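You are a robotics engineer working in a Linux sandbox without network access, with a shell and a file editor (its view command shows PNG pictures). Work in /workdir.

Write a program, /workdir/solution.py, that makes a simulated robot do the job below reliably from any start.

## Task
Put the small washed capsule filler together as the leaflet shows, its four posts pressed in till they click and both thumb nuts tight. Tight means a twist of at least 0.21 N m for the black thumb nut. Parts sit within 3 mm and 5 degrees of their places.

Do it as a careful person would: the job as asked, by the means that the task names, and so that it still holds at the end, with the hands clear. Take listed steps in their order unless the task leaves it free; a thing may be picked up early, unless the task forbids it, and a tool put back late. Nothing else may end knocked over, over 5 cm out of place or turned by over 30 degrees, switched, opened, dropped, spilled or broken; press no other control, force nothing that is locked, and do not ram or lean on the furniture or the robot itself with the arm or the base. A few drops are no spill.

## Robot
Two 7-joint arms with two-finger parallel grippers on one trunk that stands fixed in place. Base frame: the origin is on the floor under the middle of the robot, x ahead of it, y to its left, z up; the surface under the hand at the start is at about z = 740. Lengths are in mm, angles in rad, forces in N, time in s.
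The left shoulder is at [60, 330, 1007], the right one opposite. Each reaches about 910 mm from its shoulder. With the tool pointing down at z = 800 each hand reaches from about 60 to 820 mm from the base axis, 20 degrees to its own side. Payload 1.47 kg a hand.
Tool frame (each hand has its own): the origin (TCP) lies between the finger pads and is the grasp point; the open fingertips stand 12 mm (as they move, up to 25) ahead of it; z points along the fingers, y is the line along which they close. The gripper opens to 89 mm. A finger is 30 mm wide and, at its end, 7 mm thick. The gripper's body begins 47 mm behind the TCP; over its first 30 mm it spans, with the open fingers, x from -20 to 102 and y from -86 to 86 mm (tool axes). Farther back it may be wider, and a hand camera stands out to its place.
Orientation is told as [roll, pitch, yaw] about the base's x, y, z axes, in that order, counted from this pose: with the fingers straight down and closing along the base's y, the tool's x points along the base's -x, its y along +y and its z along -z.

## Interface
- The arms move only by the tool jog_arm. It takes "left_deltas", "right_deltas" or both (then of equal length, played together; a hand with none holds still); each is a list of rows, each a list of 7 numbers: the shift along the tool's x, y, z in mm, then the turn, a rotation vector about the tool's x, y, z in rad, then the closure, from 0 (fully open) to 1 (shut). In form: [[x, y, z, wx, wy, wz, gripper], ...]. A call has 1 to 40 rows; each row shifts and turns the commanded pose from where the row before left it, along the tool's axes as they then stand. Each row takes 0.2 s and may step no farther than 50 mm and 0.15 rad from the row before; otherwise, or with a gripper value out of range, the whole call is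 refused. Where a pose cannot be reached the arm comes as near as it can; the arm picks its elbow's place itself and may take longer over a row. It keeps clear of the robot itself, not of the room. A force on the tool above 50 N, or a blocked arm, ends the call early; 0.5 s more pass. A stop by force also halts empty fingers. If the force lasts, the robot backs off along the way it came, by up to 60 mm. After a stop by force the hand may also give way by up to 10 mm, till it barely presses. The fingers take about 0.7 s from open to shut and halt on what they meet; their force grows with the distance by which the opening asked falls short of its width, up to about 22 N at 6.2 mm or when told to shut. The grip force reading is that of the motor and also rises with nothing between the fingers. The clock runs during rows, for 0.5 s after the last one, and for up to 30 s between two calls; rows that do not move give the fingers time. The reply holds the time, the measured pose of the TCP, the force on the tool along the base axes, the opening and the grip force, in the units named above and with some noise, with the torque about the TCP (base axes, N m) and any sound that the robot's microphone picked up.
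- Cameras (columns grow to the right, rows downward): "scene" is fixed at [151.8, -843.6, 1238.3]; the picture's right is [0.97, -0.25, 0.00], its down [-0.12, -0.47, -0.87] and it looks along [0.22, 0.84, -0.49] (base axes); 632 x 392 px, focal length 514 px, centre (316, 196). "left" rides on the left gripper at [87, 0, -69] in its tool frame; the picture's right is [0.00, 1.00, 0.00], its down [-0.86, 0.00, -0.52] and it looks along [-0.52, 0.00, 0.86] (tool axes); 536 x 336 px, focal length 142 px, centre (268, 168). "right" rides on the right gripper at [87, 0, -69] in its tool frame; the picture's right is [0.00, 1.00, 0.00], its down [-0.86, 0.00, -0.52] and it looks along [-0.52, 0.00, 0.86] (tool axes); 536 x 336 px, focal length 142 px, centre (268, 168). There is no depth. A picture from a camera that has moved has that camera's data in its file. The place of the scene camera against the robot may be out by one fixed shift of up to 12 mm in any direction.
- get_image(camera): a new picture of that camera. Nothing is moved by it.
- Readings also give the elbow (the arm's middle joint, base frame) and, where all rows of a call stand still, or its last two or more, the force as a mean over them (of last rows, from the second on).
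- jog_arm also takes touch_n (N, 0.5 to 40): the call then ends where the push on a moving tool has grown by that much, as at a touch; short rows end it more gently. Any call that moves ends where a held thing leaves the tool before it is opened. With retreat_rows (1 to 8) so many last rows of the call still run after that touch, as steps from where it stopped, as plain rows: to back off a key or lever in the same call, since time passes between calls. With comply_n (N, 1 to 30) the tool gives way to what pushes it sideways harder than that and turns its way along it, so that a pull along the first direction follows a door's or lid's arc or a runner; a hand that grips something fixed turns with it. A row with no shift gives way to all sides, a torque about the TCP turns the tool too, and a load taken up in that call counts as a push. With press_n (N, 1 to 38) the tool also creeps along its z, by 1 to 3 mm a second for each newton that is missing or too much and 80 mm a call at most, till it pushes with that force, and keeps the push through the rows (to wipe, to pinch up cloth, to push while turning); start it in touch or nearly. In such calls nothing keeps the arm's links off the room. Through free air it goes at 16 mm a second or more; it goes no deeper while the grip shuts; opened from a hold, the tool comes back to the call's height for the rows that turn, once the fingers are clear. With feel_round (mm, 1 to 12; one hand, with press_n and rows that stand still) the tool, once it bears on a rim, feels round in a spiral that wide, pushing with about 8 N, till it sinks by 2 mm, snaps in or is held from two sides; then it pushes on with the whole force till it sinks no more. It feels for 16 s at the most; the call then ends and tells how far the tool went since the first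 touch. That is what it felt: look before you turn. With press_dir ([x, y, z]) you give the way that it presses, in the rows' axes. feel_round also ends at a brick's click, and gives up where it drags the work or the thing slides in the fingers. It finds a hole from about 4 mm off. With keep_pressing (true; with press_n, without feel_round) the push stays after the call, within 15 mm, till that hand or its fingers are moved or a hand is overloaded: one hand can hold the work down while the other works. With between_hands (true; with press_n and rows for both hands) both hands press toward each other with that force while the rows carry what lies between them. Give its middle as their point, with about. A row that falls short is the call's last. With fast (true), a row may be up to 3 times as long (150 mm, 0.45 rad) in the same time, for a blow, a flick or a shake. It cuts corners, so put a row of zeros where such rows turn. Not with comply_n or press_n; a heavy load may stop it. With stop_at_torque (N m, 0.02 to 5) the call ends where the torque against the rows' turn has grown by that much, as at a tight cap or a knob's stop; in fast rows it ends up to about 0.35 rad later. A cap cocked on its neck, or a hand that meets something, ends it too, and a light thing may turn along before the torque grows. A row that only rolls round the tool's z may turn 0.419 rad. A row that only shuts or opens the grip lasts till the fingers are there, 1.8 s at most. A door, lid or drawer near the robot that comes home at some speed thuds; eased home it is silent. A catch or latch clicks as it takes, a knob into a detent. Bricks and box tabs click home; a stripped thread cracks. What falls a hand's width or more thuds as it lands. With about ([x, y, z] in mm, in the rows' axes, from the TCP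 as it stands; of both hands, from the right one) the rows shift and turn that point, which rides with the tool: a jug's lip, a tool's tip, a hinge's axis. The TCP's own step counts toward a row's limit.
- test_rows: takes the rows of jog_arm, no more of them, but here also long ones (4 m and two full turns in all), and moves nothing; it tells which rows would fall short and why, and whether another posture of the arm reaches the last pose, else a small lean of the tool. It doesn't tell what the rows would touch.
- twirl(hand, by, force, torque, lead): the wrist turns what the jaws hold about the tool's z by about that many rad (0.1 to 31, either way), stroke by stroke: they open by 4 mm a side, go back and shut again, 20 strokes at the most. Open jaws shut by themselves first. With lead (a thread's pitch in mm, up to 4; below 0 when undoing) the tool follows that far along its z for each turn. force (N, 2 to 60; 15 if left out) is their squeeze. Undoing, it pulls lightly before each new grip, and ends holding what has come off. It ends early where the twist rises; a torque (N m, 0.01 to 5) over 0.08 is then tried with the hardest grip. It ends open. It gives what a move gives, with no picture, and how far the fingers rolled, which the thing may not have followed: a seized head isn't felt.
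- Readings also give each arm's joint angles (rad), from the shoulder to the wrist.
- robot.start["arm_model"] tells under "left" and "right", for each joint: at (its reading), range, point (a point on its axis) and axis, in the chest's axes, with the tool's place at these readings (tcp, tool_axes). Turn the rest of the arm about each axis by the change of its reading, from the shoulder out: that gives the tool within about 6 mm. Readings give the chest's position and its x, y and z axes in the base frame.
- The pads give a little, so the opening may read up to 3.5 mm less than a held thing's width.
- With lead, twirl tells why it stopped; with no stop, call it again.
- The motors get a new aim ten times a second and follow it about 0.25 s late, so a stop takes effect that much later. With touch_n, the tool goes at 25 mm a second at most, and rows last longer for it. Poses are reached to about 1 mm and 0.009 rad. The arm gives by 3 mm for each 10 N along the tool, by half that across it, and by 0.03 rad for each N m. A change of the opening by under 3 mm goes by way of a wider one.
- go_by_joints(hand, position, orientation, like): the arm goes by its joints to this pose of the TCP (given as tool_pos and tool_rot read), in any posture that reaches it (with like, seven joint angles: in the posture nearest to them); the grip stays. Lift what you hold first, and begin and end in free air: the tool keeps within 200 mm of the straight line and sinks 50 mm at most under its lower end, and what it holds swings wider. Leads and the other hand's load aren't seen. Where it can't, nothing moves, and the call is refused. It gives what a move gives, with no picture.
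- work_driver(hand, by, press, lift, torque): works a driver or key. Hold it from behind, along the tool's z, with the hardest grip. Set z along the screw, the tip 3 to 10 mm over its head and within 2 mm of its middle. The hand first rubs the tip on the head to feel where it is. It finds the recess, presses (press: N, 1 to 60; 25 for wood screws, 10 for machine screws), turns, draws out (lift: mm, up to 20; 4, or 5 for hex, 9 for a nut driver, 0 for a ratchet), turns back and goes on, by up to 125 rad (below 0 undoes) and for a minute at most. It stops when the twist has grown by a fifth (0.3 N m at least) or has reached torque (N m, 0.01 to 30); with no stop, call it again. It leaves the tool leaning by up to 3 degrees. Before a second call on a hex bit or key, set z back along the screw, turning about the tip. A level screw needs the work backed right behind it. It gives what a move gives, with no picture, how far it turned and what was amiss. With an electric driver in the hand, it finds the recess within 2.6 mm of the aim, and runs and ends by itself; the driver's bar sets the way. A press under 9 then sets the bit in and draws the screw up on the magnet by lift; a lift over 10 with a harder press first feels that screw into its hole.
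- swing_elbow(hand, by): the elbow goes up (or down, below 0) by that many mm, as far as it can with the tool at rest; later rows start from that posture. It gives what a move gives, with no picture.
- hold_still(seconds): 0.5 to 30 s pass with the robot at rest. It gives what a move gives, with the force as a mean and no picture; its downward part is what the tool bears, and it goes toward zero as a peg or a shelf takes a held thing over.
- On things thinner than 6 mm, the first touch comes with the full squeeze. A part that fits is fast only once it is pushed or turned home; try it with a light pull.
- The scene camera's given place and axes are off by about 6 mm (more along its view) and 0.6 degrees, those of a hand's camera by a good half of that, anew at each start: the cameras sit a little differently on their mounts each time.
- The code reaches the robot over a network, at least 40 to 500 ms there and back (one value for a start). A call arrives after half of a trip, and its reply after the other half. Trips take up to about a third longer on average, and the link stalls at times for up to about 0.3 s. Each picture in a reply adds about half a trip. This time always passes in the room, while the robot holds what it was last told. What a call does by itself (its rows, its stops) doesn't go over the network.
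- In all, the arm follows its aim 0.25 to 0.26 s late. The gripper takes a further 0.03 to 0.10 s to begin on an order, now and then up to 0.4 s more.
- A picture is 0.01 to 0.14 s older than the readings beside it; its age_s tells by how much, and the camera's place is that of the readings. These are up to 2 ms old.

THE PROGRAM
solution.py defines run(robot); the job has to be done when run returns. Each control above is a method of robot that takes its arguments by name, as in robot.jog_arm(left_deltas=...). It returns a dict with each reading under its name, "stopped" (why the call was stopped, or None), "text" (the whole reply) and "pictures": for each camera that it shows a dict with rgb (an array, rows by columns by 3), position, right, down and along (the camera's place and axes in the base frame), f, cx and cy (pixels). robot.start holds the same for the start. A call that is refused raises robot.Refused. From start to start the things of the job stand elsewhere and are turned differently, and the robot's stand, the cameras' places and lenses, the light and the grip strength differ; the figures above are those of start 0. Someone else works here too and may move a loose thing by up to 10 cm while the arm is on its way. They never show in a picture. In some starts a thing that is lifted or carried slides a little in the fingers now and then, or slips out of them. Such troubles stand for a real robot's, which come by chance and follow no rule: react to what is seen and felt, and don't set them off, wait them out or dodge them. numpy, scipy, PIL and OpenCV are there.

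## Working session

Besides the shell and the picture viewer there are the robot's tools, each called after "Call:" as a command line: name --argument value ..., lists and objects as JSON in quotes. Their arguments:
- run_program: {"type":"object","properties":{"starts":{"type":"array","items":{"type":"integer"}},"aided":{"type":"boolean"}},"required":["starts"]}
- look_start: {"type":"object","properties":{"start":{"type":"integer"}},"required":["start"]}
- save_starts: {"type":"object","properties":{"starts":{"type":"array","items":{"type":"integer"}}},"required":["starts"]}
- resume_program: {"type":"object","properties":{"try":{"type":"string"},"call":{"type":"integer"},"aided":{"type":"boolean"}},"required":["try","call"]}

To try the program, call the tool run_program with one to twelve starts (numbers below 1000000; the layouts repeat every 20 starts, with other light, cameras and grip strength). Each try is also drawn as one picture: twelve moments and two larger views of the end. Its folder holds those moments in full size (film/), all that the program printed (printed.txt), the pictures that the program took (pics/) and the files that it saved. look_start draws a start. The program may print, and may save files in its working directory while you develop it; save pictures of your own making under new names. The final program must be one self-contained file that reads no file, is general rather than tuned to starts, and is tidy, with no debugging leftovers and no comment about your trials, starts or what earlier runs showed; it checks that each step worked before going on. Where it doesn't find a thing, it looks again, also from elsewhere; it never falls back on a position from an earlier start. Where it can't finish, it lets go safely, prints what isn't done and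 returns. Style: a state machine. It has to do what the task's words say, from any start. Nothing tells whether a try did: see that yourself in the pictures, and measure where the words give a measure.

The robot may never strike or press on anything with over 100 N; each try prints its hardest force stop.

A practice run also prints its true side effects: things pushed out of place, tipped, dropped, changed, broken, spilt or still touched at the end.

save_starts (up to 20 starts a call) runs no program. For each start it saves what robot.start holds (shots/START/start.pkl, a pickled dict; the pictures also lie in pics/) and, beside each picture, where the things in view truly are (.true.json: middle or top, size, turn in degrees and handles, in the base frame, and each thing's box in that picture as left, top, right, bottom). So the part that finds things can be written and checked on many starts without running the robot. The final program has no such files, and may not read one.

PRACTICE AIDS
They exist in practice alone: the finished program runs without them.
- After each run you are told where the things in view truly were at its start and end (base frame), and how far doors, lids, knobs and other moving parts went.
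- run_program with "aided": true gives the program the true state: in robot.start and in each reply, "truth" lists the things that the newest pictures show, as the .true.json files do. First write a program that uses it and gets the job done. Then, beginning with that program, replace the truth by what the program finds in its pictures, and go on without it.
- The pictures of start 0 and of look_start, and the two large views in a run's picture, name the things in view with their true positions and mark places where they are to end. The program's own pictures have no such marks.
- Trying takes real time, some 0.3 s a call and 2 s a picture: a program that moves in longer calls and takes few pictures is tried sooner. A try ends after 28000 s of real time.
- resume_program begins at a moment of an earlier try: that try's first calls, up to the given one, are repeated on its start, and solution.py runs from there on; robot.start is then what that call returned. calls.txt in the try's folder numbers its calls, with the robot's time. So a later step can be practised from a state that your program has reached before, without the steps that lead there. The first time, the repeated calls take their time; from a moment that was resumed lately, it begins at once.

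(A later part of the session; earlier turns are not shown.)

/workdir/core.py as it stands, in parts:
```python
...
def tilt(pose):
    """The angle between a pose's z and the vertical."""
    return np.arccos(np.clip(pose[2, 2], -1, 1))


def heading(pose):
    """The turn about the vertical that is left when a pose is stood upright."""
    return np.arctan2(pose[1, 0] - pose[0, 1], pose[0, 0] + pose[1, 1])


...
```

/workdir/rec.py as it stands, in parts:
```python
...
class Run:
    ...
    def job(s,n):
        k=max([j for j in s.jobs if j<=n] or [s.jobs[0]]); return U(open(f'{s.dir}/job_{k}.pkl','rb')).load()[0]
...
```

```bash
cd /workdir; cat src/h_plan.py
```

```text
# ---------------------------------------------------------------- the leaflet's steps, and ways to hold the parts

@dataclass(eq=False)
class Place:
    """Where a part is put, in the base's frame.

    entry: the height of the part's underside at which it first meets what guides it.
    drop:  how far above the place it may be let go, to slide the rest of the way.
    """
    shape: Shape
    pose: np.ndarray
    entry: float
    drop: float = 3.0
    touch: float = 6.0
    part: Thing = None


POST_TOP = BASE_TOP - TENON + POST.height
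SPRING_SEAT = BASE_TOP + 5
DECK = SPRING_SEAT + SPRING.height + LONG_PLATE.height
NUT_SEAT = DECK + WASHER.height
NUT_START = STUD_TOP - 7
CAPPED = DECK + MIDDLE_PLATE.height + CAPPING_PLATE.height
TIGHT = 0.3


def leaflet_steps():
    def centred(shape, z):
        return [Place(shape, shift(0, 0, z), POST_TOP, drop=5)]

    return [[Place(POST, shift(x, y, BASE_TOP - TENON), BASE_TOP, drop=7, touch=5) for x, y in POST_SPOTS],
            centred(EJECTOR, BASE_TOP),
            [Place(SPRING, shift(x, y, SPRING_SEAT), POST_TOP, drop=45, touch=4) for x, y in POST_SPOTS],
            centred(LONG_PLATE, DECK - LONG_PLATE.height),
            [Place(WASHER, shift(x, y, DECK), STUD_TOP, drop=8, touch=3) for x, y in STUD_SPOTS],
            [Place(NUT, shift(x, y, NUT_START), STUD_TOP, drop=3.5, touch=3) for x, y in STUD_SPOTS],
            centred(MIDDLE_PLATE, DECK),
            centred(CAPPING_PLATE, DECK + MIDDLE_PLATE.height),
            centred(GUARD_FRAME, CAPPED),
            [Place(CARD, shift(-47, 0, BASE_TOP), 27.5, touch=3)],
            [Place(TAMPER, shift(0, 0, CAPPED - 8), CAPPED + GUARD_FRAME.height, touch=4)]]


@dataclass(eq=False)
class Hold:
    """A way to grip a part: the tool's pose in the part's frame, the width between the pads, and a reluctance."""
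    grip: np.ndarray
    width: float
    cost: float


def hold(width, tips, cost=0.0, lean=0.0, yaw=0.0):
    """The hold that has the middle of the fingertips at this point of the part."""
    return Hold(shift(*tips) @ about_z(yaw) @ about_y(lean) @ DOWN @ shift(0, 0, -tip_depth(width)), width, cost)


def standing_holds(radius, low, high, highest):
    """Holds on an upright round part; those higher up, off the middle or leaning are for tight corners."""
    holds = [hold(2 * radius, (0, 0, low))]
    for z, cost in ((high, 0.4), (highest, 1.2)):
        holds += [hold(2 * radius, (aside, 0, z), cost + abs(aside) / 12) for aside in (0, -6, 6, -11, 11)]
    return holds + [hold(2 * radius, (0, 0, high), 1.2, lean) for lean in (-0.35, 0.35)]


def lying_holds(radius, slanted, crosswise):
    """Holds on a round part that lies, at these spots along it.

    At 45 degrees, by the fingers' corners, it can be set upright; from straight above it can only be moved."""
    corner, bottom = 15 * np.sqrt(0.5), 1.3 - min(radius, 9)
    holds = [hold(2 * radius, (bottom + corner, 0, z - corner), 1.5 + k / 3, PI / 4) for k, z in enumerate(slanted)]
    holds += [hold(2 * radius, (bottom, 0, z), 3 + k / 2, PI / 2) for k, z in enumerate(crosswise)]
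    return holds + [replace(way, grip=way.grip @ about_z(PI)) for way in holds]


def plate_holds(tips):
    return [hold(58, (0, along, tips), abs(along) / 16, yaw=PI / 2) for along in (0, -14, 14, -28, 28)]


HOLDS = {
    POST: [hold(10, (0, 0, 59))] + lying_holds(5, (62, 50, 72), (45, 25, 65)),
    SPRING: standing_holds(7.5, 6, 11, 14.5) + lying_holds(7.5, (10, 13, 7), (10, 16, 21)),
    WASHER: [hold(16, (0, 0, -2)), hold(16, (0, 0, 0.7), 1.0)],
    NUT: standing_holds(13.4, 4, 8, 11) + lying_holds(13.4, (8,), (8, 16)),
    EJECTOR: plate_holds(1.2), MIDDLE_PLATE: plate_holds(1.5), LONG_PLATE: plate_holds(2),
    CAPPING_PLATE: plate_holds(2), GUARD_FRAME: plate_holds(2),
    CARD: [hold(70, (aside, 0, 39)) for aside in (-5, 5)],
    TAMPER: [hold(12, (0, 0, 22), yaw=PI / 2)] + [hold(12, (0, 0, 26), 1, lean, PI / 2) for lean in (-0.35, 0.35)],
}
SCREWING = HOLDS[NUT][0]


@dataclass(eq=False)
class Plan:
    """With which arm and hold a part is taken and where it is let go, and how wide the fingers open for each."""
    arm: Arm
    hold: Hold
    grasp: np.ndarray
    opening: float
    goal: np.ndarray
    release: float

    @property
    def ends(self):
        return np.array([self.grasp, self.goal @ self.hold.grip])

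    @property
    def attitudes(self):
        return self.ends[:, :3, :3]


def crowding(room, tool, width, slacks):
    """How tight it is for the fingers, from zero to infinite, with the best of these slacks a side; and the opening."""
    tightest = room.clearance(placed(tool, gripper_skin(width)))
    best = (np.inf, width)
    for slack in slacks if tightest > 1.2 else ():
        gap = min(tightest, slack + 1, room.clearance(placed(tool, gripper_skin(width + 2 * slack))))
        if gap > 1.2:
            best = min(best, (8 / gap - 1, width + 2 * slack))
        if gap >= min(tightest, slack):
            break
    return best


def is_workable(tool, arm):
    return tool[2, 2] < -0.5 and np.isfinite(arm.strain(tool))


class Planner:
    """Finds ways to bring a part to one of some goals, or to within a drop above it."""

    def __init__(self, shape, goals, drop, room):
        self.shape, self.goals, self.drop, self.room = shape, goals, drop, room
        self.leaves = functools.lru_cache(maxsize=None)(lambda way, arm: list(self.ways_to_leave(way, arm)))

    def ways_to_take(self, part, way, arm):
        """Each feasible grasp with this hold: its cost, the tool's pose and the opening."""
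        for symmetry in self.shape.symmetries():
            tool = squared_up(part) @ symmetry @ way.grip
            if abs(tool[2, 1]) < (0.1 if self.shape.turns > 2 else 0.6) and is_workable(tool, arm):
                cost, opening = crowding(self.room, tool, way.width, (7, 4, 2.7))
                if np.isfinite(cost):
                    yield cost + arm.strain(tool) + 0.08 * abs(arm.winding(tool) - arm.winding(arm.pose)), tool, opening

    def ways_to_leave(self, way, arm):
        """Each feasible release with this hold: its cost, the part's pose and the opening."""
        for goal in self.goals:
            if is_workable(goal @ way.grip, arm):
                cost, release, height = min((*crowding(self.room, raised(goal, height) @ way.grip, way.width, (4, 2.5)),
                                             height) for height in {0, 0.6 * self.drop})
                if np.isfinite(cost):
                    yield cost + arm.strain(goal @ way.grip), raised(goal, height), release

    def plans(self, part, arms, shunned=()):
        """Plans that differ from one another, the easiest first.  The first of the arms is preferred."""
        plans = []
        for way, (rank, arm) in itertools.product(sorted(HOLDS[self.shape], key=lambda way: way.cost), enumerate(arms)):
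            if len(plans) > 8 and min(cost for cost, _ in plans) < way.cost + 0.4 * rank + 3:
                continue
            for take, grasp, opening in self.ways_to_take(part, way, arm):
                failed = sum(distance(grasp, old) < 8 and dot(grasp[:3, 1], old[:3, 1]) ** 2 > 0.8 for old in shunned)
                for leave, goal, release in self.leaves(way, arm):
                    turning = abs(arm.winding(goal @ way.grip) - arm.winding(grasp))
                    cost = way.cost + take + leave + 0.1 * turning + 0.4 * rank + failed
                    plans.append((cost, Plan(arm, way, grasp, opening, goal, release)))
        distinct = []
        for _, plan in sorted(plans, key=lambda entry: entry[0]):
            alike = [old for old in distinct if old.arm is plan.arm]
            if len(alike) < 8 and not any(np.allclose(plan.attitudes, old.attitudes, atol=0.4) for old in alike):
                distinct.append(plan)
        return distinct


def free_spots(part, bench):
    """Poses in which the part would rest on the board or the table with ample room, the nearest first."""
    room, shape = bench.room(part), part.shape
    rest = max(shape.rests, key=lambda rest: abs(rest[2, 2]) if abs(part.pose[2, 2]) > 0.7 else -abs(rest[2, 2]))
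    spots = placed(bench.board.pose, [(x, y, 0) for x in range(-140, 170, 25) for y in range(-450, 450, 25)])
    margins = 22 * np.array([(0, 0, 0), (1, 0, 0), (-1, 0, 0), (0, 1, 0), (0, -1, 0)])
    for at in spots[np.argsort(norm(spots - part.middle))]:
        near = room.solids.near(at, shape.size + 130)
        for yaw in np.arange(4 if shape.turns <= 2 or tilt(rest) else 1) * PI / 4:
            resting = about_z(yaw) @ at_rest(shape, rest)
            heights = near.heights((placed(resting, shape.bulk)[:, None] + margins).reshape(-1, 3) + at)
            if np.ptp(heights) < 1 and heights[0] < bench.board_top + 1 and norm((at - part.middle)[:2]) > 25:
                yield shift(at[0], at[1], heights[0]) @ resting
```

```bash
cd /workdir; sed -n 1,290p src/i_job.py
```

```text
# ---------------------------------------------------------------- the job

class State(enum.Enum):
    FIND_BOARD = enum.auto()
    CALIBRATE = enum.auto()
    SURVEY = enum.auto()
    CHOOSE = enum.auto()
    SEARCH = enum.auto()
    APPROACH = enum.auto()
    PICK = enum.auto()
    CARRY = enum.auto()
    SEAT = enum.auto()
    PUSH_HOME = enum.auto()
    CHECK = enum.auto()
    SET_DOWN = enum.auto()
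    RUN_NUTS_DOWN = enum.auto()
    TIGHTEN = enum.auto()
    RECOVER = enum.auto()
    GIVE_UP = enum.auto()
    WITHDRAW = enum.auto()
    END = enum.auto()


TABLE_HEIGHT = 740.0
MOST_SETBACKS = 4
SURVEY_SPOTS = [(x * (-1) ** row - 30, y) for row, y in enumerate(range(-390, 251, 160)) for x in (-140, 0, 140)]
SEARCH_AREA = ((20, -20, 0), (235, 470))
# Along the plate that is looked at: the spot aimed at, and the wrist's winding and leans.
CALIBRATION_VIEWS = [(50, 0.3, 0.0, 0.3), (-50, 0.5, -0.25, 0.0), (0, 1.3, 0.35, -0.1), (45, 2.2, -0.35, 0.2),
                     (-30, 3.0, 0.0, 0.0)]
BASE_PLAY = np.array([2.5, 2.5, 0.3, 0.002, 0.002, 0.025])
IN_PLACE = np.array([0.8, 0.8, 3, 0.01, 0.01, 0.01])
IN_HAND = np.array([0.7, 0.4, 4, 0.01, 0.03, 0.01])
IN_HAND_BROAD = np.array([3, 0.5, 4, 0.01, 0.06, 0.01])


class Job:
    """The state machine.  Each state is the method of its name, and returns the next state."""

    def __init__(self, robot):
        self.robot = robot
        self.arms = [Arm(robot, name) for name in HANDS]
        self.steps = leaflet_steps()
        self.bench = self.base = self.place = self.part = self.plan = self.aim = self.lost_at = None
        self.surveyed = self.direct = self.nuts_tight = False
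        self.setbacks = self.misses = 0
        self.shunned = []

    def run(self, state=State.FIND_BOARD):
        while state is not State.END:
            try:
                state = getattr(self, state.name.lower())()
            except (Mishap, self.robot.Refused) as mishap:
                print(f"{state.name.lower()}: {mishap}")
                self.setbacks += 1
                if self.setbacks > MOST_SETBACKS + 2:
                    self.report()
                    return
                state = State.RECOVER

    @property
    def places(self):
        return [place for step in self.steps for place in step]

    def loose(self, shape):
        seated = [place.part for place in self.places]
        return [part for part in self.bench.of_shape(shape) if part not in seated]

    def use(self, arm):
        """Gives the work to this arm, once the other is out of its way."""
        if arm is not self.arm:
            self.arm.travel(self.arm.home, self.bench.room())
            self.arm = arm
        return arm

    # -- looking

    def look_from(self, eye, arms=None, like=None):
        """A view from about this place, with whichever arm and turn of the wrist gets there most easily."""
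        room, options = self.bench.room(), []
        for arm in arms or ([self.arm] if self.arm.load else self.arms):
            poses = [arm.viewpoint(eye, pointing_down((0, 0, 0), yaw), room) for yaw in np.arange(24) * PI / 12]
            costs = [arm.strain(pose) + 0.4 * abs(arm.winding(pose) - arm.winding(arm.pose if like is None else like))
                     + 0.02 * (placed(pose, arm.mount[:3, 3])[2] - eye[2]) + 2 * (arm is not self.arm) for pose in poses]
            options += [(costs[k], arm, poses[k]) for k in np.argsort(costs)[:9:3] if np.isfinite(costs[k])]
        for _, arm, pose in sorted(options, key=lambda option: option[0]):
            if self.use(arm).reaches(raised(pose, 30), pose):
                arm.travel(pose, room)
                return [arm.look()]
        return []

    def scout(self, spots, height):
        """Views from this high above the board over each of these spots."""
        z = self.bench.board.pose[2, 3] + BOARD_TOP + height
        return [view for spot in spots for view in self.look_from(np.array([spot[0], spot[1], z]))]

    def survey_views(self):
        """Views of the whole bench; after each setback from somewhat other places."""
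        aside = 70 * min(self.setbacks, 1) * np.array([np.cos(2.4 * self.setbacks), np.sin(2.4 * self.setbacks), 0])
        spots = placed(self.bench.board.pose, [(x, y, 0) for x, y in SURVEY_SPOTS]) + aside
        return self.scout(spots if self.arm.side < 0 else spots[::-1], 180)

    def identify(self, shape, views, centre, half, floors, count):
        """Adds to the bench up to so many things of this shape; a doubtful one is first looked at from close by."""
        for thing in self.bench.search(shape, views, centre, half, floors, count + 3):
            if count > 0 and thing.merit > 0.6 * shape.faint and self.bench.could_lie(shape, thing.pose):
                self.bench.parts.append(thing)
                eye = thing.middle + (shape.size + 100) * UP
                sure = thing.merit > 1.3 * shape.faint
                count -= sure or self.bench.confirm(thing, self.look_from(eye) + self.look_from(eye + (-50, 40, 0)))

    def refit_base(self, views):
        """Follows the base, which stands loose and may have shifted, and with it all that is seated on it."""
        seated = [place.part for place in self.places if place.part]
        load = self.arm.load.shape.at(self.arm.load_pose) if self.arm.load else []
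        others = self.bench.prisms(self.base, *seated) + load
        covering = [item for part in seated for item in part.prisms]
        seen = examine(BASE, self.base.pose, views, others + covering, BASE_PLAY)
        if seen.merit < BASE.faint:
            views = views + self.scout(placed(self.base.pose, [(-60, -90, 0), (-60, 90, 0)]), 220)
            others = self.bench.prisms(self.base, *seated)
            poses = likely_poses(BASE, np.eye(4), views, self.base.middle, (150, 150), [self.base.pose[2, 3]], 3)
            seen = max([examine(BASE, self.base.pose, views, others + covering, BASE_PLAY)]
                       + [examine(BASE, pose, views, others, BASE_PLAY) for pose in itertools.islice(poses, 6)],
                       key=merit_of)
            if seen.merit < BASE.faint:
                raise Mishap("the base is not to be seen")
        change = level_at(seen.pose, self.base.pose[2, 3]) @ inv(self.base.pose)
        for thing in [self.base] + seated:
            thing.pose = change @ thing.pose

    def look_at_place(self, place):
        """The part in a place as it shows from where the hand is, and if it does not, from above as well."""
        views = [self.arm.look()]
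        self.refit_base(views)
        for aside in (None, (0, 0, 0), (-70, 50, 0)):
            if aside is not None:
                views += self.look_from(place.part.middle + (aside[0], aside[1], 150))
            seen = examine(place.shape, place.part.pose, views, self.bench.prisms(place.part), IN_PLACE)
            if seen.merit > 0.7 * place.shape.faint:
                return seen
        return None

    # -- states: getting to know the bench

    def find_board(self):
        pictures = self.robot.start["pictures"]
        if self.setbacks:
            for arm in self.arms:
                arm.move(pointing_down((380 + 20 * self.setbacks, 190 * arm.side, 1080), 0.4 * arm.side))
            pictures = {name: self.robot.get_image(camera=name)["pictures"][name] for name in pictures}
        views = [View(pictures["scene"], camera_pose(pictures["scene"]))]
        views += [arm.view(pictures[arm.name]) for arm in self.arms]
        poses = likely_poses(KIT, np.eye(4), views, (450, 0), (400, 600), [TABLE_HEIGHT], cell=5)
        kits = [examine(KIT, pose, views, [], np.array((8, 8, 5, 0.003, 0.003, 0.04)))
                for pose in itertools.islice(poses, 1)]
        if not kits or kits[0].merit < KIT.faint:
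            raise Mishap("the board with the parts is not to be seen")
        self.bench = Bench(level_at(kits[0].pose, TABLE_HEIGHT))
        return State.CALIBRATE

    def calibrate(self):
        """Finds each camera's true pose on its hand, from views of a plate."""
        shape, racked = RACKED[(1, 0, 2)[self.setbacks % 3]]
        pose = self.bench.board.pose @ racked
        for arm in self.arms:
            arm.unwind()
        for arm in self.arms:
            room, views, tools = self.bench.room(), [], []
            for along, winding, roll, pitch in CALIBRATION_VIEWS:
                aim = placed(pose, (0, along, shape.prisms[0].high))
                yaw = arm.bearing(pointing_down(aim, 0)) + arm.side * winding
                attitude = about_z(yaw) @ about_y(pitch) @ about_x(arm.side * roll) @ DOWN
                target = arm.viewpoint(aim - 155 * turned(attitude, (-0.25, 0, 0.97)), attitude, room)
                target = room.over(target, arm.cloud(OPEN), 25)
                if self.use(arm).reaches(raised(target, 30), target):
                    arm.travel(target, room)
                    views.append(arm.look())
                    tools.append(arm.pose)
            if len(views) < 3:
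                raise Mishap(f"the {arm.name} camera does not get over the {shape.name}")
            mount, fitted = fit_mount(shape, pose, views, tools, arm.mount)
            for view, tool in zip(views, tools):
                view.pose = tool @ mount
            if evidence(shape, fitted, views, [])[0] < 0.4:
                raise Mishap(f"the {arm.name} camera's views of the {shape.name} do not agree")
            arm.mount, pose = mount, level_at(fitted, pose[2, 3])
        return State.SURVEY

    def survey(self):
        views = self.survey_views()
        self.bench.take_stock(views)
        centre, half = placed(self.bench.board.pose, SEARCH_AREA[0]), SEARCH_AREA[1]
        wanted = [BASE] + [place.shape for place in self.places]
        for shape in sorted(dict.fromkeys(wanted), key=lambda shape: -shape.size):
            missing = wanted.count(shape) - len(self.bench.of_shape(shape))
            if missing:
                self.identify(shape, views, centre, half, self.bench.ground, missing)
        if not self.bench.of_shape(BASE):
            raise Mishap("the base is not to be seen")
        self.base = self.bench.of_shape(BASE)[0]
        self.base.pose = level_at(self.base.pose, self.bench.board_top)
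        self.surveyed, self.setbacks = True, 0
        return State.CHOOSE

    def search(self):
        """Looks for the part that is wanted: around where it was last, then over the whole bench."""
        shape = self.place.shape
        known = len(self.loose(shape))
        if self.lost_at is not None:
            for ring in ([(-40, -60), (-40, 60)], [(80, 110), (80, -110), (-140, -130), (-140, 130)]):
                views = self.scout(self.lost_at[:2] + np.array(ring), 180) + (views if len(ring) > 2 else [])
                half = (45 * len(ring) + 50,) * 2
                self.identify(shape, views, self.lost_at, half, self.bench.floors(self.lost_at, half), 1)
                if len(self.loose(shape)) > known:
                    break
            self.lost_at = None
        if len(self.loose(shape)) == known:
            self.setbacks += 1
            centre, half = placed(self.bench.board.pose, SEARCH_AREA[0]), SEARCH_AREA[1]
            self.identify(shape, self.survey_views(), centre, half, self.bench.floors(centre, half), 1)
        return State.CHOOSE

    # -- states: one part after another

    def choose(self):
        """Takes up the leaflet's next step: its place farthest to a side first, with the part nearest to it."""
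        if self.setbacks > MOST_SETBACKS:
            return State.GIVE_UP
        if all(place.part for place in self.places if place.shape is NUT) and not self.nuts_tight:
            self.part = None
            return State.RUN_NUTS_DOWN
        step = next((step for step in self.steps if not all(place.part for place in step)), None)
        if step is None:
            return State.WITHDRAW
        self.place = max((place for place in step if not place.part),
                         key=lambda place: round(abs((self.base.pose @ place.pose)[1, 3]) / 30))
        loose = self.loose(self.place.shape)
        if not loose or self.lost_at is not None:
            return State.SEARCH
        self.part = min(loose, key=lambda part: norm(part.middle - (self.base.pose @ self.place.pose)[:3, 3]))
        return State.APPROACH

    def first_in_reach(self, plans):
        for plan in plans:
            if self.use(plan.arm).reaches(*(raised(end, height) for end in plan.ends for height in (100, 0, 100))):
                return plan
        return None

    def make_plan(self):
        """Plans the part's way to its place or, failing that, to a free spot from which there is such a way."""
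        part, shape, room = self.part, self.part.shape, self.bench.room(self.part)
        arms = sorted(self.arms, key=lambda arm: arm is not self.arm)
        goals = [self.base.pose @ self.place.pose @ symmetry for symmetry in shape.symmetries()[:shape.turns]]
        onward = Planner(shape, goals, self.place.drop, room)
        self.plan, self.direct = self.first_in_reach(onward.plans(part, arms, self.shunned)), True
        spots = (spot for spot in itertools.islice(free_spots(part, self.bench), 0, 900, 3)
                 if onward.plans(Thing(shape, spot), arms))
        for spot in itertools.islice(spots, 0 if self.plan else 8):
            turned_spots = [spot @ symmetry for symmetry in shape.symmetries()]
            plans = Planner(shape, turned_spots, 0, room).plans(part, arms, self.shunned)
            self.plan, self.direct = self.first_in_reach(plans[:4]), False
            if self.plan:
                break
        if self.plan is None:
            raise Mishap(f"the {shape.name} cannot be taken as it lies")

    def approach(self):
        """Goes over the part, looks at it twice, and plans the grasp by what that shows."""
        self.make_plan()
        arm, part, room = self.arm, self.part, self.bench.room()
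        arm.closure = closure_for(max(self.plan.opening, 40))
        views = self.look_from(part.middle + (0.5 * part.shape.size + 115) * UP, [arm], self.plan.grasp)
        arm.travel(room.over(self.plan.grasp, arm.cloud(arm.width), 18), room)
        views.append(arm.look())
        if not self.bench.confirm(part, views):
            print(f"the {part.shape.name} is no longer where it was")
            self.lost_at = part.middle
            self.setbacks += 1
            return State.CHOOSE
        self.make_plan()
        return State.PICK if self.plan.arm is arm else State.APPROACH

    def pick(self):
        arm, part, plan = self.arm, self.part, self.plan
        held = inv(plan.hold.grip)
        depth = tip_depth(plan.hold.width) - placed(held, part.shape.skin)[:, 2].min()
        before = plan.grasp @ shift(0, 0, -depth - 8)
        arm.travel(before, self.bench.room(), plan.opening)
```

```bash
cd /workdir; sed -n 290,530p src/i_job.py; cat dev_tail.py; cat rec.py; cat L; cat ed.py
```

```text
        arm.travel(before, self.bench.room(), plan.opening)
        arm.settle(before, (0, 0, 20), within=0.7)
        self.shunned.append(plan.grasp)
        if arm.probe(plan.grasp, touch=4, step=3):
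            if distance(arm.pose, plan.grasp) > 3:
                raise Mishap(f"the fingers met something above the {part.shape.name}")
            arm.move(raised(arm.pose, 0.7))
        else:
            arm.settle(plan.grasp, (0, 0, 20), within=1.0)
        arm.shut()
        if not -4.5 < arm.width - plan.hold.width < 3:
            arm.open_to(plan.opening)
            part.racked = False
            raise Mishap(f"the fingers did not get hold of the {part.shape.name}")
        x, _, z = (inv(arm.pose) @ plan.grasp)[:3, 3]
        arm.load = Thing(part.shape, shift(x, 0, z) @ held)
        self.bench.parts.remove(part)
        self.aim = inv(self.base.pose) @ plan.goal
        arm.move(raised(arm.pose, 27), step=7)
        return State.CARRY if self.direct else State.SET_DOWN

    def tool_for(self, z):
        """The tool's pose that has the load over its place, with the load's underside at this height in the base."""
        return self.base.pose @ moved_to(self.aim, (*self.aim[:2, 3], z)) @ inv(self.arm.load.pose)

    def load_height(self):
        return (inv(self.base.pose) @ self.arm.load_pose)[2, 3]

    def refit_load(self, view):
        """Finds how a plate lies in the fingers by now."""
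        arm, shape = self.arm, self.arm.load.shape
        spread = IN_HAND_BROAD if shape.turns == 2 else IN_HAND
        seen = examine(shape, arm.load_pose, [view], [], spread, arm.pose)
        if shape.turns == 2 and seen.merit > shape.faint:
            arm.load.pose = inv(arm.pose) @ seen.pose

    def carry(self):
        """Brings the part near its place, and there sees afresh how it is held and where the base stands."""
        arm, room = self.arm, self.bench.room()
        aside = turned(self.base.pose, (-65 if arm.load.shape.turns == 2 else 0, 0, 0))
        hover = shift(*aside) @ self.tool_for(self.place.entry + 25)
        if (hover @ arm.mount)[2, 2] > -0.6:
            self.refit_base(self.look_from(self.base.middle + 170 * UP))
            return State.SEAT
        arm.travel(room.over(hover, arm.cloud(arm.width), 14), room)
        view = arm.look()
        self.refit_load(view)
        self.refit_base([view])
        return State.SEAT

    def seat(self):
        """Lowers the part onto what guides it, feels for the way where it bears on a rim, and lets it go."""
        arm, place = self.arm, self.place
        self.line_up()
        clicked = False
        for _ in range(3):
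            way = self.load_height() - self.aim[2, 3] + (1 if place.drop < 8 else 0)
            touched = way <= 0 or arm.probe(raised(arm.pose, -way), place.touch)
            clicked |= "snap" in arm.heard
            if not touched or clicked or self.load_height() - place.pose[2, 3] < place.drop:
                break
            arm.press_down(place.touch + 2, 3, feel_round=4)
            clicked |= "snap" in arm.heard
            if not arm.stopped:
                raise Mishap(f"the {place.shape.name} does not find its way")
        else:
            raise Mishap(f"the {place.shape.name} does not go in")
        if place.shape is POST and not clicked:
            arm.press_down(13)
            clicked = "snap" in arm.heard
        arm.open_to(self.plan.release)
        place.part, self.part = Thing(place.shape, self.base.pose @ place.pose), None
        self.bench.parts.append(place.part)
        self.rise(35)
        return State.PUSH_HOME if place.shape is POST and not clicked else State.CHECK

    def line_up(self):
        """Brings the load right over what guides it.  If it touches early, it has slid down in the fingers."""
        arm, entry = self.arm, self.place.entry
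        arm.travel(self.tool_for(entry + 22), self.bench.room())
        if arm.probe(self.tool_for(entry + 4), self.place.touch, step=4):
            slid = inv(arm.pose) @ raised(arm.load_pose, entry - self.load_height())
            arm.load.pose = slid
            arm.move(self.tool_for(entry + 4), step=5)
        arm.settle(self.tool_for(entry + 4), arm.load.pose[:3, 3])

    def push_home(self):
        """Presses a post that has not clicked yet with the shut fingertips."""
        arm, post = self.arm, self.place.part
        top = placed(post.pose, (0, 0, POST.height))
        seated = pointing_down(top + tip_depth(0) * UP, heading(arm.pose @ DOWN))
        arm.shut()
        arm.travel(raised(seated, 25), self.bench.room())
        arm.settle(raised(seated, 25))
        if arm.probe(raised(seated, -3), touch=3) and "snap" not in arm.heard:
            if arm.pose[2, 3] < seated[2, 3] + 8:
                arm.press_down(22)
        home = "snap" in arm.heard or (arm.stopped == "" and abs(arm.pose[2, 3] - seated[2, 3]) < 1)
        self.rise(35)
        if not home:
            self.part, self.place.part = post, None
            raise Mishap("the post does not click in")
        return State.CHECK

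    def rise(self, margin=15):
        """Goes straight up until all of the hand is over the skyline, slowly at first."""
        arm = self.arm
        clear = self.bench.room().over(arm.pose, arm.cloud(arm.width), margin)
        slow = raised(arm.pose, min(distance(arm.pose, clear), 40))
        if not arm.jog(arm.rows(arm.route([slow], 8))):
            arm.wait()
        arm.move(clear, step=25)

    def check(self):
        place = self.place
        seen = place.part if place.shape is POST else self.look_at_place(place)
        off = None if seen is None else placed(inv(place.part.pose), seen.middle) - place.shape.middle
        if off is None or norm(off[:2]) > 3.5 or off[2] > (4 if place.shape.turns == 2 else 9):
            self.part, place.part = place.part, None
            raise Mishap(f"the {place.shape.name} is not in its place")
        print(f"{place.shape.name} in place")
        self.setbacks, self.misses, self.shunned = 0, 0, []
        return State.CHOOSE

    def set_down(self):
        """Puts the load on the free spot planned for it, or else back where it was taken, to take it afresh."""
        arm = self.arm
        goal = self.part.pose if self.direct or self.misses else self.plan.goal
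        arm.travel(raised(goal, 30) @ inv(arm.load.pose), self.bench.room())
        arm.probe(raised(goal, 15) @ inv(arm.load.pose), touch=3, step=4)
        arm.settle(raised(goal, 15) @ inv(arm.load.pose), arm.load.pose[:3, 3])
        arm.probe(raised(arm.pose, -25), touch=3)
        self.part.pose, self.part.racked = goal, self.part.racked and goal is self.part.pose
        arm.open_to(self.plan.release)
        self.bench.parts.append(self.part)
        self.rise()
        self.setbacks, self.misses = self.setbacks + 1, 0
        return State.CHOOSE

    # -- states: the thumb nuts

    def over_nut(self, place):
        """Goes over a nut on its stud, sees how high it sits, and returns the tool's pose for turning it."""
        nut, room = place.part, self.bench.room()
        grips = [(arm, nut.pose @ about_z(yaw) @ SCREWING.grip) for arm in self.arms for yaw in np.arange(24) * PI / 12]
        grips.sort(key=lambda entry: entry[0].strain(entry[1]) + 0.2 * (entry[0] is not self.arm)
                   + 0.1 * abs(entry[0].winding(entry[1]) - PI))
        grip = next((grip for arm, grip in grips[::6] if self.use(arm).reaches(raised(grip, 80), grip)), None)
        if grip is None:
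            raise Mishap("a thumb nut is out of reach")
        turn = inv(nut.pose) @ grip
        self.arm.travel(raised(grip, 60), room, SCREWING.width + 12)
        seen = self.look_at_place(place)
        if seen is None:
            self.part, place.part = nut, None
            raise Mishap("a thumb nut is not on its stud")
        nut.pose = raised(nut.pose, seen.middle[2] - nut.middle[2])
        return nut.pose @ turn

    def take_nut(self, grip):
        self.arm.travel(raised(grip, 22), self.bench.room(), SCREWING.width + 10)
        self.arm.settle(raised(grip, 22), within=1.0)
        if self.arm.probe(grip, touch=4, step=3):
            raise Mishap("the fingers met something above a thumb nut")
        self.arm.settle(grip)

    def nut_gap(self, place):
        return (inv(self.base.pose) @ place.part.pose)[2, 3] - NUT_SEAT

    def run_nuts_down(self):
        """Both nuts go nearly down first: one alone would lever the long plate up at its other end."""
        for place in (place for place in self.places if place.shape is NUT):
            for _ in range(3):
                grip = self.over_nut(place)
                if self.nut_gap(place) < 2.2:
                    break
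                self.take_nut(grip)
                sunk = self.arm.spin(2 * PI * (self.nut_gap(place) - 1) / THREAD_PITCH, SCREWING.width + 10)
                place.part.pose = raised(place.part.pose, -sunk)
                self.rise()
            else:
                raise Mishap("a thumb nut does not run down")
        return State.TIGHTEN

    def tighten(self):
        """Tightens the nuts by turns, until one of them is found still tight after the other."""
        nuts = [place for place in self.places if place.shape is NUT][::-1]
        for count, place in enumerate(nuts * 3):
            self.take_nut(self.over_nut(place))
            turned_by = self.arm.tighten(TIGHT)
            place.part.pose = self.base.pose @ moved_to(place.pose, (*place.pose[:2, 3], NUT_SEAT))
            self.rise()
            if count >= 2 and turned_by < 0.8:
                print("thumb nuts tight")
                self.nuts_tight, self.setbacks = True, 0
                return State.CHOOSE
        raise Mishap("the thumb nuts do not stay tight")

    # -- states: mishaps and the end

    def recover(self):
        arm = self.arm
        if not self.surveyed:
            return State.FIND_BOARD if self.setbacks <= MOST_SETBACKS else State.WITHDRAW
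        if arm.load and arm.width < 3:
            last_seen = Thing(arm.load.shape, arm.load_pose).middle
            if norm((last_seen - self.part.middle)[:2]) < 10:
                self.bench.parts.append(self.part)
            else:
                self.lost_at = last_seen
            self.misses = 0
            arm.open_to(40)
        self.rise()
        if self.setbacks > MOST_SETBACKS:
            return State.GIVE_UP
        if arm.load:
            self.misses += 1
            return State.CARRY if self.direct and self.misses < 3 else State.SET_DOWN
        return State.CHOOSE

    def give_up(self):
        return State.SET_DOWN if self.arm.load else State.WITHDRAW

    def withdraw(self):
        if self.bench:
            self.arm.travel(self.arm.home, self.bench.room(), OPEN)
        self.report()
        return State.END

    def report(self):
        left = [place.shape.name for place in self.places if not place.part] + ["tightening"] * (not self.nuts_tight)
        print("not done: " + ", ".join(left) if left else "the filler is together")


def run(robot):
    Job(robot).run()


# ================================================================ development only
import pickle as _pk, os as _os, time as _tm, json as _js, io as _io, traceback as _tb, re as _re
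np.set_printoptions(suppress=True, linewidth=220, precision=2)
_SH = {s.name: s for s in list(globals().values()) if isinstance(s, Shape)}
_LOG = [None]; _N = [0]; _T = [0.0]; _TRUTH = {}
def _log(*a):
    if _LOG[0]: print(f'[{_N[0]} {_T[0]:.0f}s]', *a, file=_LOG[0], flush=True)
class _P(_pk.Pickler):
    def persistent_id(s, o):
        if isinstance(o, Shape): return ('shape', o.name)
        if isinstance(o, _Rec): return ('robot', '')
        if isinstance(o, type) and o.__module__ == __name__: return ('class', o.__name__)
        return None
class _U(_pk.Unpickler):
    def persistent_load(s, i): return _SH[i[1]] if i[0] == 'shape' else globals()[i[1]] if i[0] == 'class' else s.robot
class _Rec:
    def __init__(s, robot):
        s.r = robot; s.Refused = robot.Refused; s.start = robot.start; s.f = open('rec.pkl', 'wb'); s.keep('start', {}, robot.start)
    def keep(s, name, k, r):
        r = dict(r); r['pictures'] = {c: {**p, 'rgb': cv2.imencode('.png', p['rgb'])[1]} for c, p in (r.get('pictures') or {}).items()}; r.pop('text', None)
        _pk.dump((name, k, r), s.f); s.f.flush()
    def __getattr__(s, name):
        def call(**k):
            _N[0] += 1
            r = getattr(s.r, name)(**k); s.keep(name, k, r); _T[0] = r.get('time', _T[0]) or _T[0]
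            if name == 'get_image':
                t = r.get('truth'); _TRUTH['t'] = t['things'] if isinstance(t, dict) else t
            elif name == 'test_rows':
                if 'every row is in reach' not in r: _log('   test', r.get('text', '')[:160].replace('\n', ' '))
            else:
                h = k.get('hand') or ('left' if 'left_deltas' in k else 'right'); rows = np.array(k.get(h + '_deltas', [[0] * 7]))
                ex = {a: b for a, b in k.items() if not a.endswith('deltas') and a != 'press_dir'}
                xt = {a: str(b)[:90] for a, b in r.items() if b and not a.startswith(('left', 'right', 'chest', 'text', 'pictures', 'time', 'arm_model', 'truth', 'stopped in', 'stops so'))}
                _log('   ', name[:3], h[0], len(rows), ex or '', np.array(r[h + '_tool_pos']), np.array(r[h + '_tool_rot']), 'F', np.array(r[h + '_force']), 'M', r[h + '_moment'][2], 'w', r[h + '_grip_width'], xt or '')
            return r
        return call
_NAME = {SPRING:'coil spring',NUT:'black thumb nut',TAMPER:'small blue tamper',GUARD_FRAME:'small guard frame',EJECTOR:'ejector plate',POST:'guide post',WASHER:'steel washer',CARD:'white scraper card',MIDDLE_PLATE:'small middle plate',CAPPING_PLATE:'small capping plate',LONG_PLATE:'long hole plate'}
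def _err(t):
    c = [x for x in _TRUTH.get('t') or [] if x['name'] == _NAME.get(t.shape)]
    if not c: return ''
    x = min(c, key=lambda x: norm(t.middle - x['centre'])); return f"err{t.middle - x['centre']} true tilt {x['tilt']}" if norm(t.middle - x['centre']) < 25 else ''
def _say(t): return f'{t.shape.name} m{t.merit:.2f} {t.middle} yaw{np.degrees(heading(t.pose)):.1f} tilt{np.degrees(tilt(t.pose)):.1f} {_err(t)}'
def _wrap(cls, name, after):
    f = getattr(cls, name)
    def g(s, *a, **k):
        b = after(s, a, None, None); r = f(s, *a, **k); after(s, a, r, b if b is not None else 0); return r
    setattr(cls, name, g)
def _state(name):
    f = getattr(Job, name)
    def g(s):
        if name in ('choose', 'tighten', 'search', 'pick', 'carry') and _LOG[0]:
            with open(f'job_{_N[0]}.pkl', 'wb') as o: _P(o).dump((s, name))
        _log(name.upper(), s.place.shape.name if s.place else '', f'cpu{_tm.process_time():.0f}')
        try: return f(s)
        except Mishap as m: _log('MISHAP', m); raise
    setattr(Job, name, g)
for _s in State:
    if _s is not State.END: _state(_s.name.lower())
_wrap(Bench, 'take_stock', lambda s, a, r, b: b is None or _log('  stock', s.board.pose[:3, 3], 'leaflet', s.leaflet.pose[:3, 3], round(heading(s.leaflet.pose), 2), ' '.join(f'{p.shape.name[:3]}{p.merit:.2f}' for p in s.parts)))
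_wrap(Bench, 'search', lambda s, a, r, b: b is None or [_log('  cand', _say(t)) for t in r])
_wrap(Bench, 'confirm', lambda s, a, r, b: b is None or _log('  confirm', r, _say(a[0])))
_wrap(Job, 'make_plan', lambda s, a, r, b: b is None or _log('  plan', s.plan.arm.name, 'direct' if s.direct else 'VIA', 'hold', HOLDS[s.part.shape].index(s.plan.hold), 'open', s.plan.opening, s.plan.release, 'wind', np.array([s.plan.arm.winding(p) for p in (s.plan.grasp, s.plan.goal @ s.plan.hold.grip)]), 'goal', s.plan.goal[:3, 3]))
_wrap(Job, 'refit_base', lambda s, a, r, b: s.base.pose if b is None else _log('  base', s.base.pose[:3, 3], round(np.degrees(heading(s.base.pose)), 2), 'moved', round(distance(b, s.base.pose), 1), f'm{_M[0].merit:.2f}'))
_wrap(Job, 'refit_load', lambda s, a, r, b: s.arm.load.pose if b is None else _log('  load shift', placed(s.arm.load.pose, s.arm.load.shape.middle) - placed(b, s.arm.load.shape.middle), np.degrees(turn_of(s.arm.load.pose @ inv(b))), _say(_M[0]), '| before', _err(Thing(s.arm.load.shape, s.arm.pose @ b))))
_wrap(Job, 'look_at_place', lambda s, a, r, b: b is None or _log('  seen', r is not None, _say(_M[0]), 'off', _M[0].middle - a[0].part.middle))
_M = [None]; _examine = examine
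def examine(*a, **k):
    _M[0] = _examine(*a, **k); return _M[0]
def run(robot):
    _LOG[0] = open('log.txt', 'w'); rec = _Rec(robot); job = None; state = State.FIND_BOARD
    if robot.start['time'] > 0:
        path = open('/workdir/resume.txt').read().strip(); u = _U(open(path, 'rb')); u.robot = rec; job, name = u.load(); state = State[name.upper()]
        _N[0] = int(_re.findall(r'job_(\d+)', path)[0])
        for p, q in zip(job.places, [q for st in leaflet_steps() for q in st]): p.pose, p.entry, p.drop, p.touch = q.pose, q.entry, q.drop, q.touch
        if job.plan: job.plan.hold = min(HOLDS[job.place.shape], key=lambda h: np.abs(h.grip - job.plan.hold.grip).sum())
    import builtins; out = []
    globals()['print'] = lambda *a, **k: builtins.print(*a, **k) if 'file' in k else (out.append(a[0]), _log('>>', *a))
    try: (job or Job(rec)).run(state)
    except Exception: _log(_tb.format_exc()); out.append(_tb.format_exc()[-300:])
    builtins.print(f'{sum("in place" in o for o in out)} placed, {_T[0]:.0f}s;', '; '.join(o for o in out if 'in place' not in o)[-500:])
# offline access to recorded runs
import pickle, glob, re, sys, numpy as np, cv2, core
from core import *
from off import draw
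from viz import grid
np.set_printoptions(suppress=True,linewidth=200,precision=2)
SH={s.name:s for s in vars(core).values() if isinstance(s,Shape)}
class U(pickle.Unpickler):
    def persistent_load(s,i): return SH[i[1]] if i[0]=='shape' else getattr(core,i[1]) if i[0]=='class' else None
class Run:
    def __init__(s,name):
        s.dir=glob.glob(f'/workdir/runs/{name}')[0]; s.calls=[]; f=open(s.dir+'/rec.pkl','rb')
        while True:
            try: s.calls.append(pickle.load(f))
            except Exception: break
        s.log=open(s.dir+'/log.txt').read().splitlines()
        m=re.match(r'\[(\d+)',s.log[0]); s.first=int(m.group(1))
        s.jobs=sorted(int(re.findall(r'job_(\d+)',p)[0]) for p in glob.glob(s.dir+'/job_*.pkl'))
    def call(s,n): return s.calls[n-s.first]
    def job(s,n):
        k=max([j for j in s.jobs if j<=n] or [s.jobs[0]]); return U(open(f'{s.dir}/job_{k}.pkl','rb')).load()[0]
    def view(s,n,job=None):
        name,k,r=s.call(n); job=job or s.job(n); c=k['camera']; p=dict(r['pictures'][c]); p['rgb']=cv2.imdecode(p['rgb'],1)
        if c=='scene': return View(p,camera_pose(p))
        arm=job.arms[HANDS.index(c)]; m=n
        while not (c+'_tool_pos' in s.call(m)[2]): m-=1
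        arm.note(s.call(m)[2]); v=arm.view(p); v.tool=arm.pose; v.width=arm.width; v.rgb=p['rgb']; t=r.get('truth'); v.truth=t['things'] if isinstance(t,dict) else t
        return v
    def images(s): return [i+s.first for i,c in enumerate(s.calls) if c[0]=='get_image']
    def lines(s,pat): return [(int(re.match(r'\[(\d+)',l).group(1)),l) for l in s.log if re.search(pat,l) and l.startswith('[')]
#!/bin/sh
# L run [from] [to] [pattern to drop]
awk -v a="${2:-0}" -v b="${3:-99999}" '{n=substr($1,2)+0; if ($1 !~ /^\[/ || (n>=a && n<=b)) print}' /workdir/runs/$1/log.txt | grep -v "${4:-zzzz}" | sed 's/  */ /g; s/\[ /[/g; s/ \]/]/g; s/stopped in row/row/; s/the force on the tool changed by as much as was asked.*/TOUCH/; s/ true tilt/ tt/g; s/ cpu[0-9]*//' | cut -c1-200
def sub(path, old, new):
    path='/workdir/'+path; s=open(path).read(); assert s.count(old)==1, (path, s.count(old), old); open(path,'w').write(s.replace(old,new))
def between(path, a, b, new):
    path='/workdir/'+path; s=open(path).read(); assert s.count(a)==1, (path, s.count(a), a); i=s.index(a); j=s.index(b,i) if b else len(s); open(path,'w').write(s[:i]+new+s[j:])
```

View /workdir/start0/pics/000_scene.png

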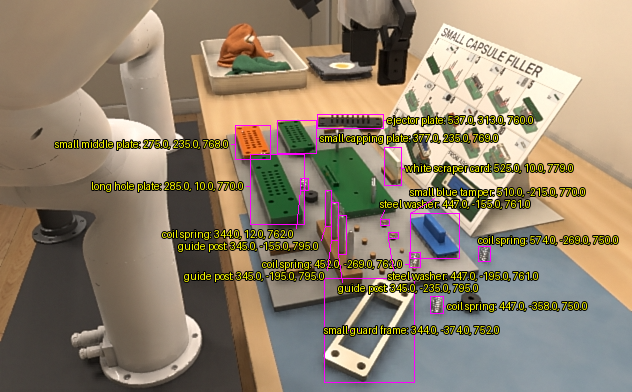

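```bash
cd /workdir; ./L 016_start0 185 260 "jog" | head -50; echo; grep -n "long plate" runs/016_start6/log.txt | head -30 | cut -c1-150
```

```text
[188 249s] CARRY post
[190 252s] load shift [0. 0. 0.] [0. 0. 0.] post m0.34 [423.31 -58.25 843.07] yaw-90.3 tilt1.6 | before 
[190 252s] base [444.38 10.86 752.] -0.37 moved 0.6 m1.21
[190 252s] SEAT post
[203 270s] CHECK post
[203 270s] >> post in place
[203 270s] CHOOSE post
[203 270s] APPROACH ejector plate
[203 270s] MISHAP the ejector plate cannot be taken as it lies
[203 270s] >> approach: the ejector plate cannot be taken as it lies
[203 270s] RECOVER ejector plate
[203 270s] CHOOSE ejector plate
[203 270s] APPROACH ejector plate
[203 270s] MISHAP the ejector plate cannot be taken as it lies
[203 270s] >> approach: the ejector plate cannot be taken as it lies
[203 270s] RECOVER ejector plate
[203 270s] CHOOSE ejector plate
[203 270s] APPROACH ejector plate
[203 270s] MISHAP the ejector plate cannot be taken as it lies
[203 270s] >> approach: the ejector plate cannot be taken as it lies
[203 270s] RECOVER ejector plate
[203 270s] CHOOSE ejector plate
[203 270s] APPROACH ejector plate
[203 270s] MISHAP the ejector plate cannot be taken as it lies
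[203 270s] >> approach: the ejector plate cannot be taken as it lies
[203 270s] RECOVER ejector plate
[203 270s] CHOOSE ejector plate
[203 270s] APPROACH ejector plate
[203 270s] MISHAP the ejector plate cannot be taken as it lies
[203 270s] >> approach: the ejector plate cannot be taken as it lies
[203 270s] RECOVER ejector plate
[203 270s] GIVE_UP ejector plate
[203 270s] WITHDRAW ejector plate
[204 278s] >> not done: ejector plate, spring, spring, spring, spring, long plate, washer, washer, thumb nut, thumb nut, middle plate, capping plate, guard frame, scraper card, tamper, tightening

379:[352 480s] APPROACH long plate cpu97
383:[358 485s]   confirm True long plate m1.64 [334.96 -39.78 770.  ] yaw-0.0 tilt0.0 err[-0.04  0.22  0.  ] true tilt 0
385:[359 485s] PICK long plate cpu98
394:[367 495s] CARRY long plate cpu98
396:[369 496s]   load shift [-0.13  0.1  -0.17] [-0.17  0.24 -0.03] long plate m1.50 [432.47 -40.34 875.87] yaw-180.0 tilt0.3 err[-0.53  0.66 -0.13] t
398:[369 496s] SEAT long plate cpu98
415:[385 526s] CHECK long plate cpu98
417:[386 526s]   seen True long plate m1.16 [496.69 -49.22 804.94] yaw-0.7 tilt2.2 err[  0.69 -10.22   3.94] true tilt 0 off [ 0.46 -3.3   4.24]
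418:[386 526s] MISHAP the long plate is not in its place
419:[386 526s] >> check: the long plate is not in its place
420:[386 526s] RECOVER long plate cpu99
421:[386 526s] CHOOSE long plate cpu99
422:[386 526s] APPROACH long plate cpu99
427:[393 531s]   confirm True long plate m1.28 [496.24 -39.02 801.02] yaw-0.5 tilt0.2 err[ 0.24 -0.02  0.02] true tilt 0
429:[394 531s] PICK long plate cpu101
435:[399 540s] CARRY long plate cpu101
437:[401 541s]   load shift [-0.24  0.13 -0.14] [-0.2  0.  -0. ] long plate m1.59 [430.68 -45.97 874.86] yaw179.9 tilt0.4 err[ 0.68  0.03 -0.14] true 
439:[401 541s] SEAT long plate cpu102
449:[410 564s] CHECK long plate cpu102
451:[411 564s]   seen True long plate m1.29 [494.08 -41.75 801.47] yaw-1.0 tilt0.1 err[0.08 0.25 0.47] true tilt 0 off [-0.82 -0.46  0.77]
452:[411 564s] >> long plate in place
453:[411 564s] CHOOSE long plate cpu103
```

```bash
cd /workdir; export OMP_NUM_THREADS=1; cat t6.py; ./L 016_start0 0 80 "jog" | head -40; cat > t8.py <<'E'
from rec import *
R=Run('016_start0'); J=R.job(203)
for p in J.bench.parts: print(p.shape.name,p.middle,round(np.degrees(heading(p.pose)),1),round(np.degrees(tilt(p.pose)),1),round(p.merit,2),p.racked)
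print(J.bench.leaflet.pose)
E
python3 t8.py
```

```text
from rec import *
import time
class Rb:
    Refused=Exception
    def test_rows(s,**k): return {'every row is in reach':1}
def offline(J):
    for a in J.arms: a.robot=Rb()
    J.use=lambda arm:arm
    return J
if __name__=='__main__':
  R=Run('015_start4'); J=offline(R.job(261))
  J.place=[p for p in J.steps[2] if not p.part][0]
  for part in J.loose(SPRING):
    J.part=part; t=time.time(); J.make_plan(); p=J.plan
    print(part.middle,J.direct,p.arm.name,HOLDS[SPRING].index(p.hold),p.opening,p.release,p.goal[:3,3],p.goal[:3,2],p.grasp[:3,3],round(time.time()-t,1))
    if not J.direct:
        J.bench.parts.remove(part); part.pose=p.goal; J.bench.parts.append(part); t=time.time(); J.make_plan(); p=J.plan
        print('  then',J.direct,p.arm.name,HOLDS[SPRING].index(p.hold),p.opening,p.release,p.goal[:3,3],p.ends[:,:3,2],p.ends[:,:3,0],round(time.time()-t,1))
[0 0s] FIND_BOARD
[0 0s] CALIBRATE
[1 4s] go_ l 1 {'hand': 'left', 'position': [330.0, 480.0, 1020.0], 'orientation': [0, 0, 0.9], 'like': [-0.507098504392337, -0.6, 0.0, 2.4, 0.0, 1.3, -2.74869115798213]} [330.4 480.1 1019.5] [0. -0.0
[2 7s] go_ r 1 {'hand': 'right', 'position': [330.0, -480.0, 1020.0], 'orientation': [0, 0, -0.9], 'like': [-0.507098504392337, -0.6, 0.0, 2.4, 0.0, 1.3, -2.74869115798213]} [330.1 -480.1 1019.8] [-0.
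[33 46s] SURVEY
[78 85s] stock [384.16 9.35 740.] leaflet [572.29 -4.25 746.91] 0.04 bas1.42 lon1.60 mid1.64 cap1.52 tam0.88 scr0.41 pos0.84 pos0.64 pos0.75 pos0.63 was0.59 was0.74
[78 85s] cand ejector plate m1.19 [537.79 312.28 759.08] yaw72.6 tilt0.6 err[0.79 -0.72 -0.92] tt 0
[78 85s] cand guard frame m1.18 [344.22 -374.68 752.28] yaw135.0 tilt4.0 err[0.22 -0.68 0.28] tt 5
[78 85s] cand guard frame m0.75 [254.09 -220.95 756.62] yaw-0.3 tilt6.5 
[78 85s] cand guard frame m0.62 [511.1 96.3 758.] yaw0.0 tilt0.0 
[78 85s] cand guard frame m0.58 [441.87 -276.61 755.92] yaw135.1 tilt3.1 
[78 85s] cand thumb nut m1.26 [495.74 -365.81 747.93] yaw3.7 tilt0.1 
[78 85s] cand thumb nut m1.12 [345.42 -37.94 760.52] yaw0.9 tilt0.0 
[78 85s] cand thumb nut m0.70 [167.82 -348.06 748.43] yaw26.2 tilt0.0 
[78 85s] cand thumb nut m0.70 [169.02 -220.01 748.13] yaw-0.7 tilt0.0 
[78 85s] cand thumb nut m0.68 [594.16 -159.21 765.3] yaw0.7 tilt90.0 
[78 85s] cand spring m1.15 [446.9 -358.9 750.32] yaw-5.9 tilt0.1 err[-0.1 -0.9 0.32] tt 0
[78 85s] cand spring m1.04 [574.44 -270.33 749.82] yaw9.8 tilt0.0 err[0.44 -1.33 -0.18] tt 0
[78 85s] cand spring m0.98 [452.46 -269.82 761.14] yaw4.0 tilt0.0 err[0.46 -0.82 -0.86] tt 0
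[78 85s] cand spring m0.93 [343.66 11.64 761.49] yaw7.8 tilt0.0 err[-0.34 -0.36 -0.51] tt 0
[78 85s] cand spring m0.66 [217.81 -293.8 761.46] yaw12.3 tilt0.0 
[78 85s] cand spring m0.61 [395.75 -235.5 761.4] yaw7.6 tilt0.2 
[78 85s] cand spring m0.44 [217.63 -41.7 746.47] yaw91.0 tilt90.0 
base [444.38  10.86 787.  ] -0.4 0.0 1.42 True
long plate [284.16   9.64 770.  ] -0.2 0.0 1.6 True
middle plate [274.8  234.66 768.  ] -0.2 0.0 1.64 True
capping plate [376.8  234.37 769.  ] -0.2 0.0 1.52 True
tamper [ 508.52 -216.    770.  ] -0.2 0.0 0.88 True
scraper card [524.16   8.95 778.75] -0.2 0.0 0.41 True
washer [ 445.69 -155.82  760.8 ] -0.2 0.0 0.59 True
washer [ 445.58 -195.82  760.8 ] -0.2 0.0 0.74 True
ejector plate [537.79 312.28 759.08] 72.6 0.6 1.19 False
guard frame [ 344.22 -374.68  752.28] 135.0 4.0 1.18 False
thumb nut [ 495.74 -365.81  747.93] 3.7 0.1 1.26 False
thumb nut [345.42 -37.94 760.52] 0.9 0.0 1.12 False
spring [ 446.9  -358.9   750.32] -5.9 0.1 1.15 False
spring [ 574.44 -270.33  749.82] 9.8 0.0 1.04 False
spring [ 452.46 -269.82  761.14] 4.0 0.0 0.98 False
spring [344.33  12.28 761.55] 7.4 0.1 1.25 False
post [462.82  80.74 801.7 ] -0.4 0.0 0.0 False
post [426.83  80.97 801.7 ] -0.4 0.0 0.0 False
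post [461.93 -59.25 801.7 ] -0.4 0.0 0.0 False
post [425.93 -59.02 801.7 ] -0.4 0.0 0.0 False
[[  0.86  -0.04   0.5  572.29]
 [  0.03   1.     0.02  -4.25]
 [ -0.5   -0.     0.86 746.91]
 [  0.     0.     0.     1.  ]]
```

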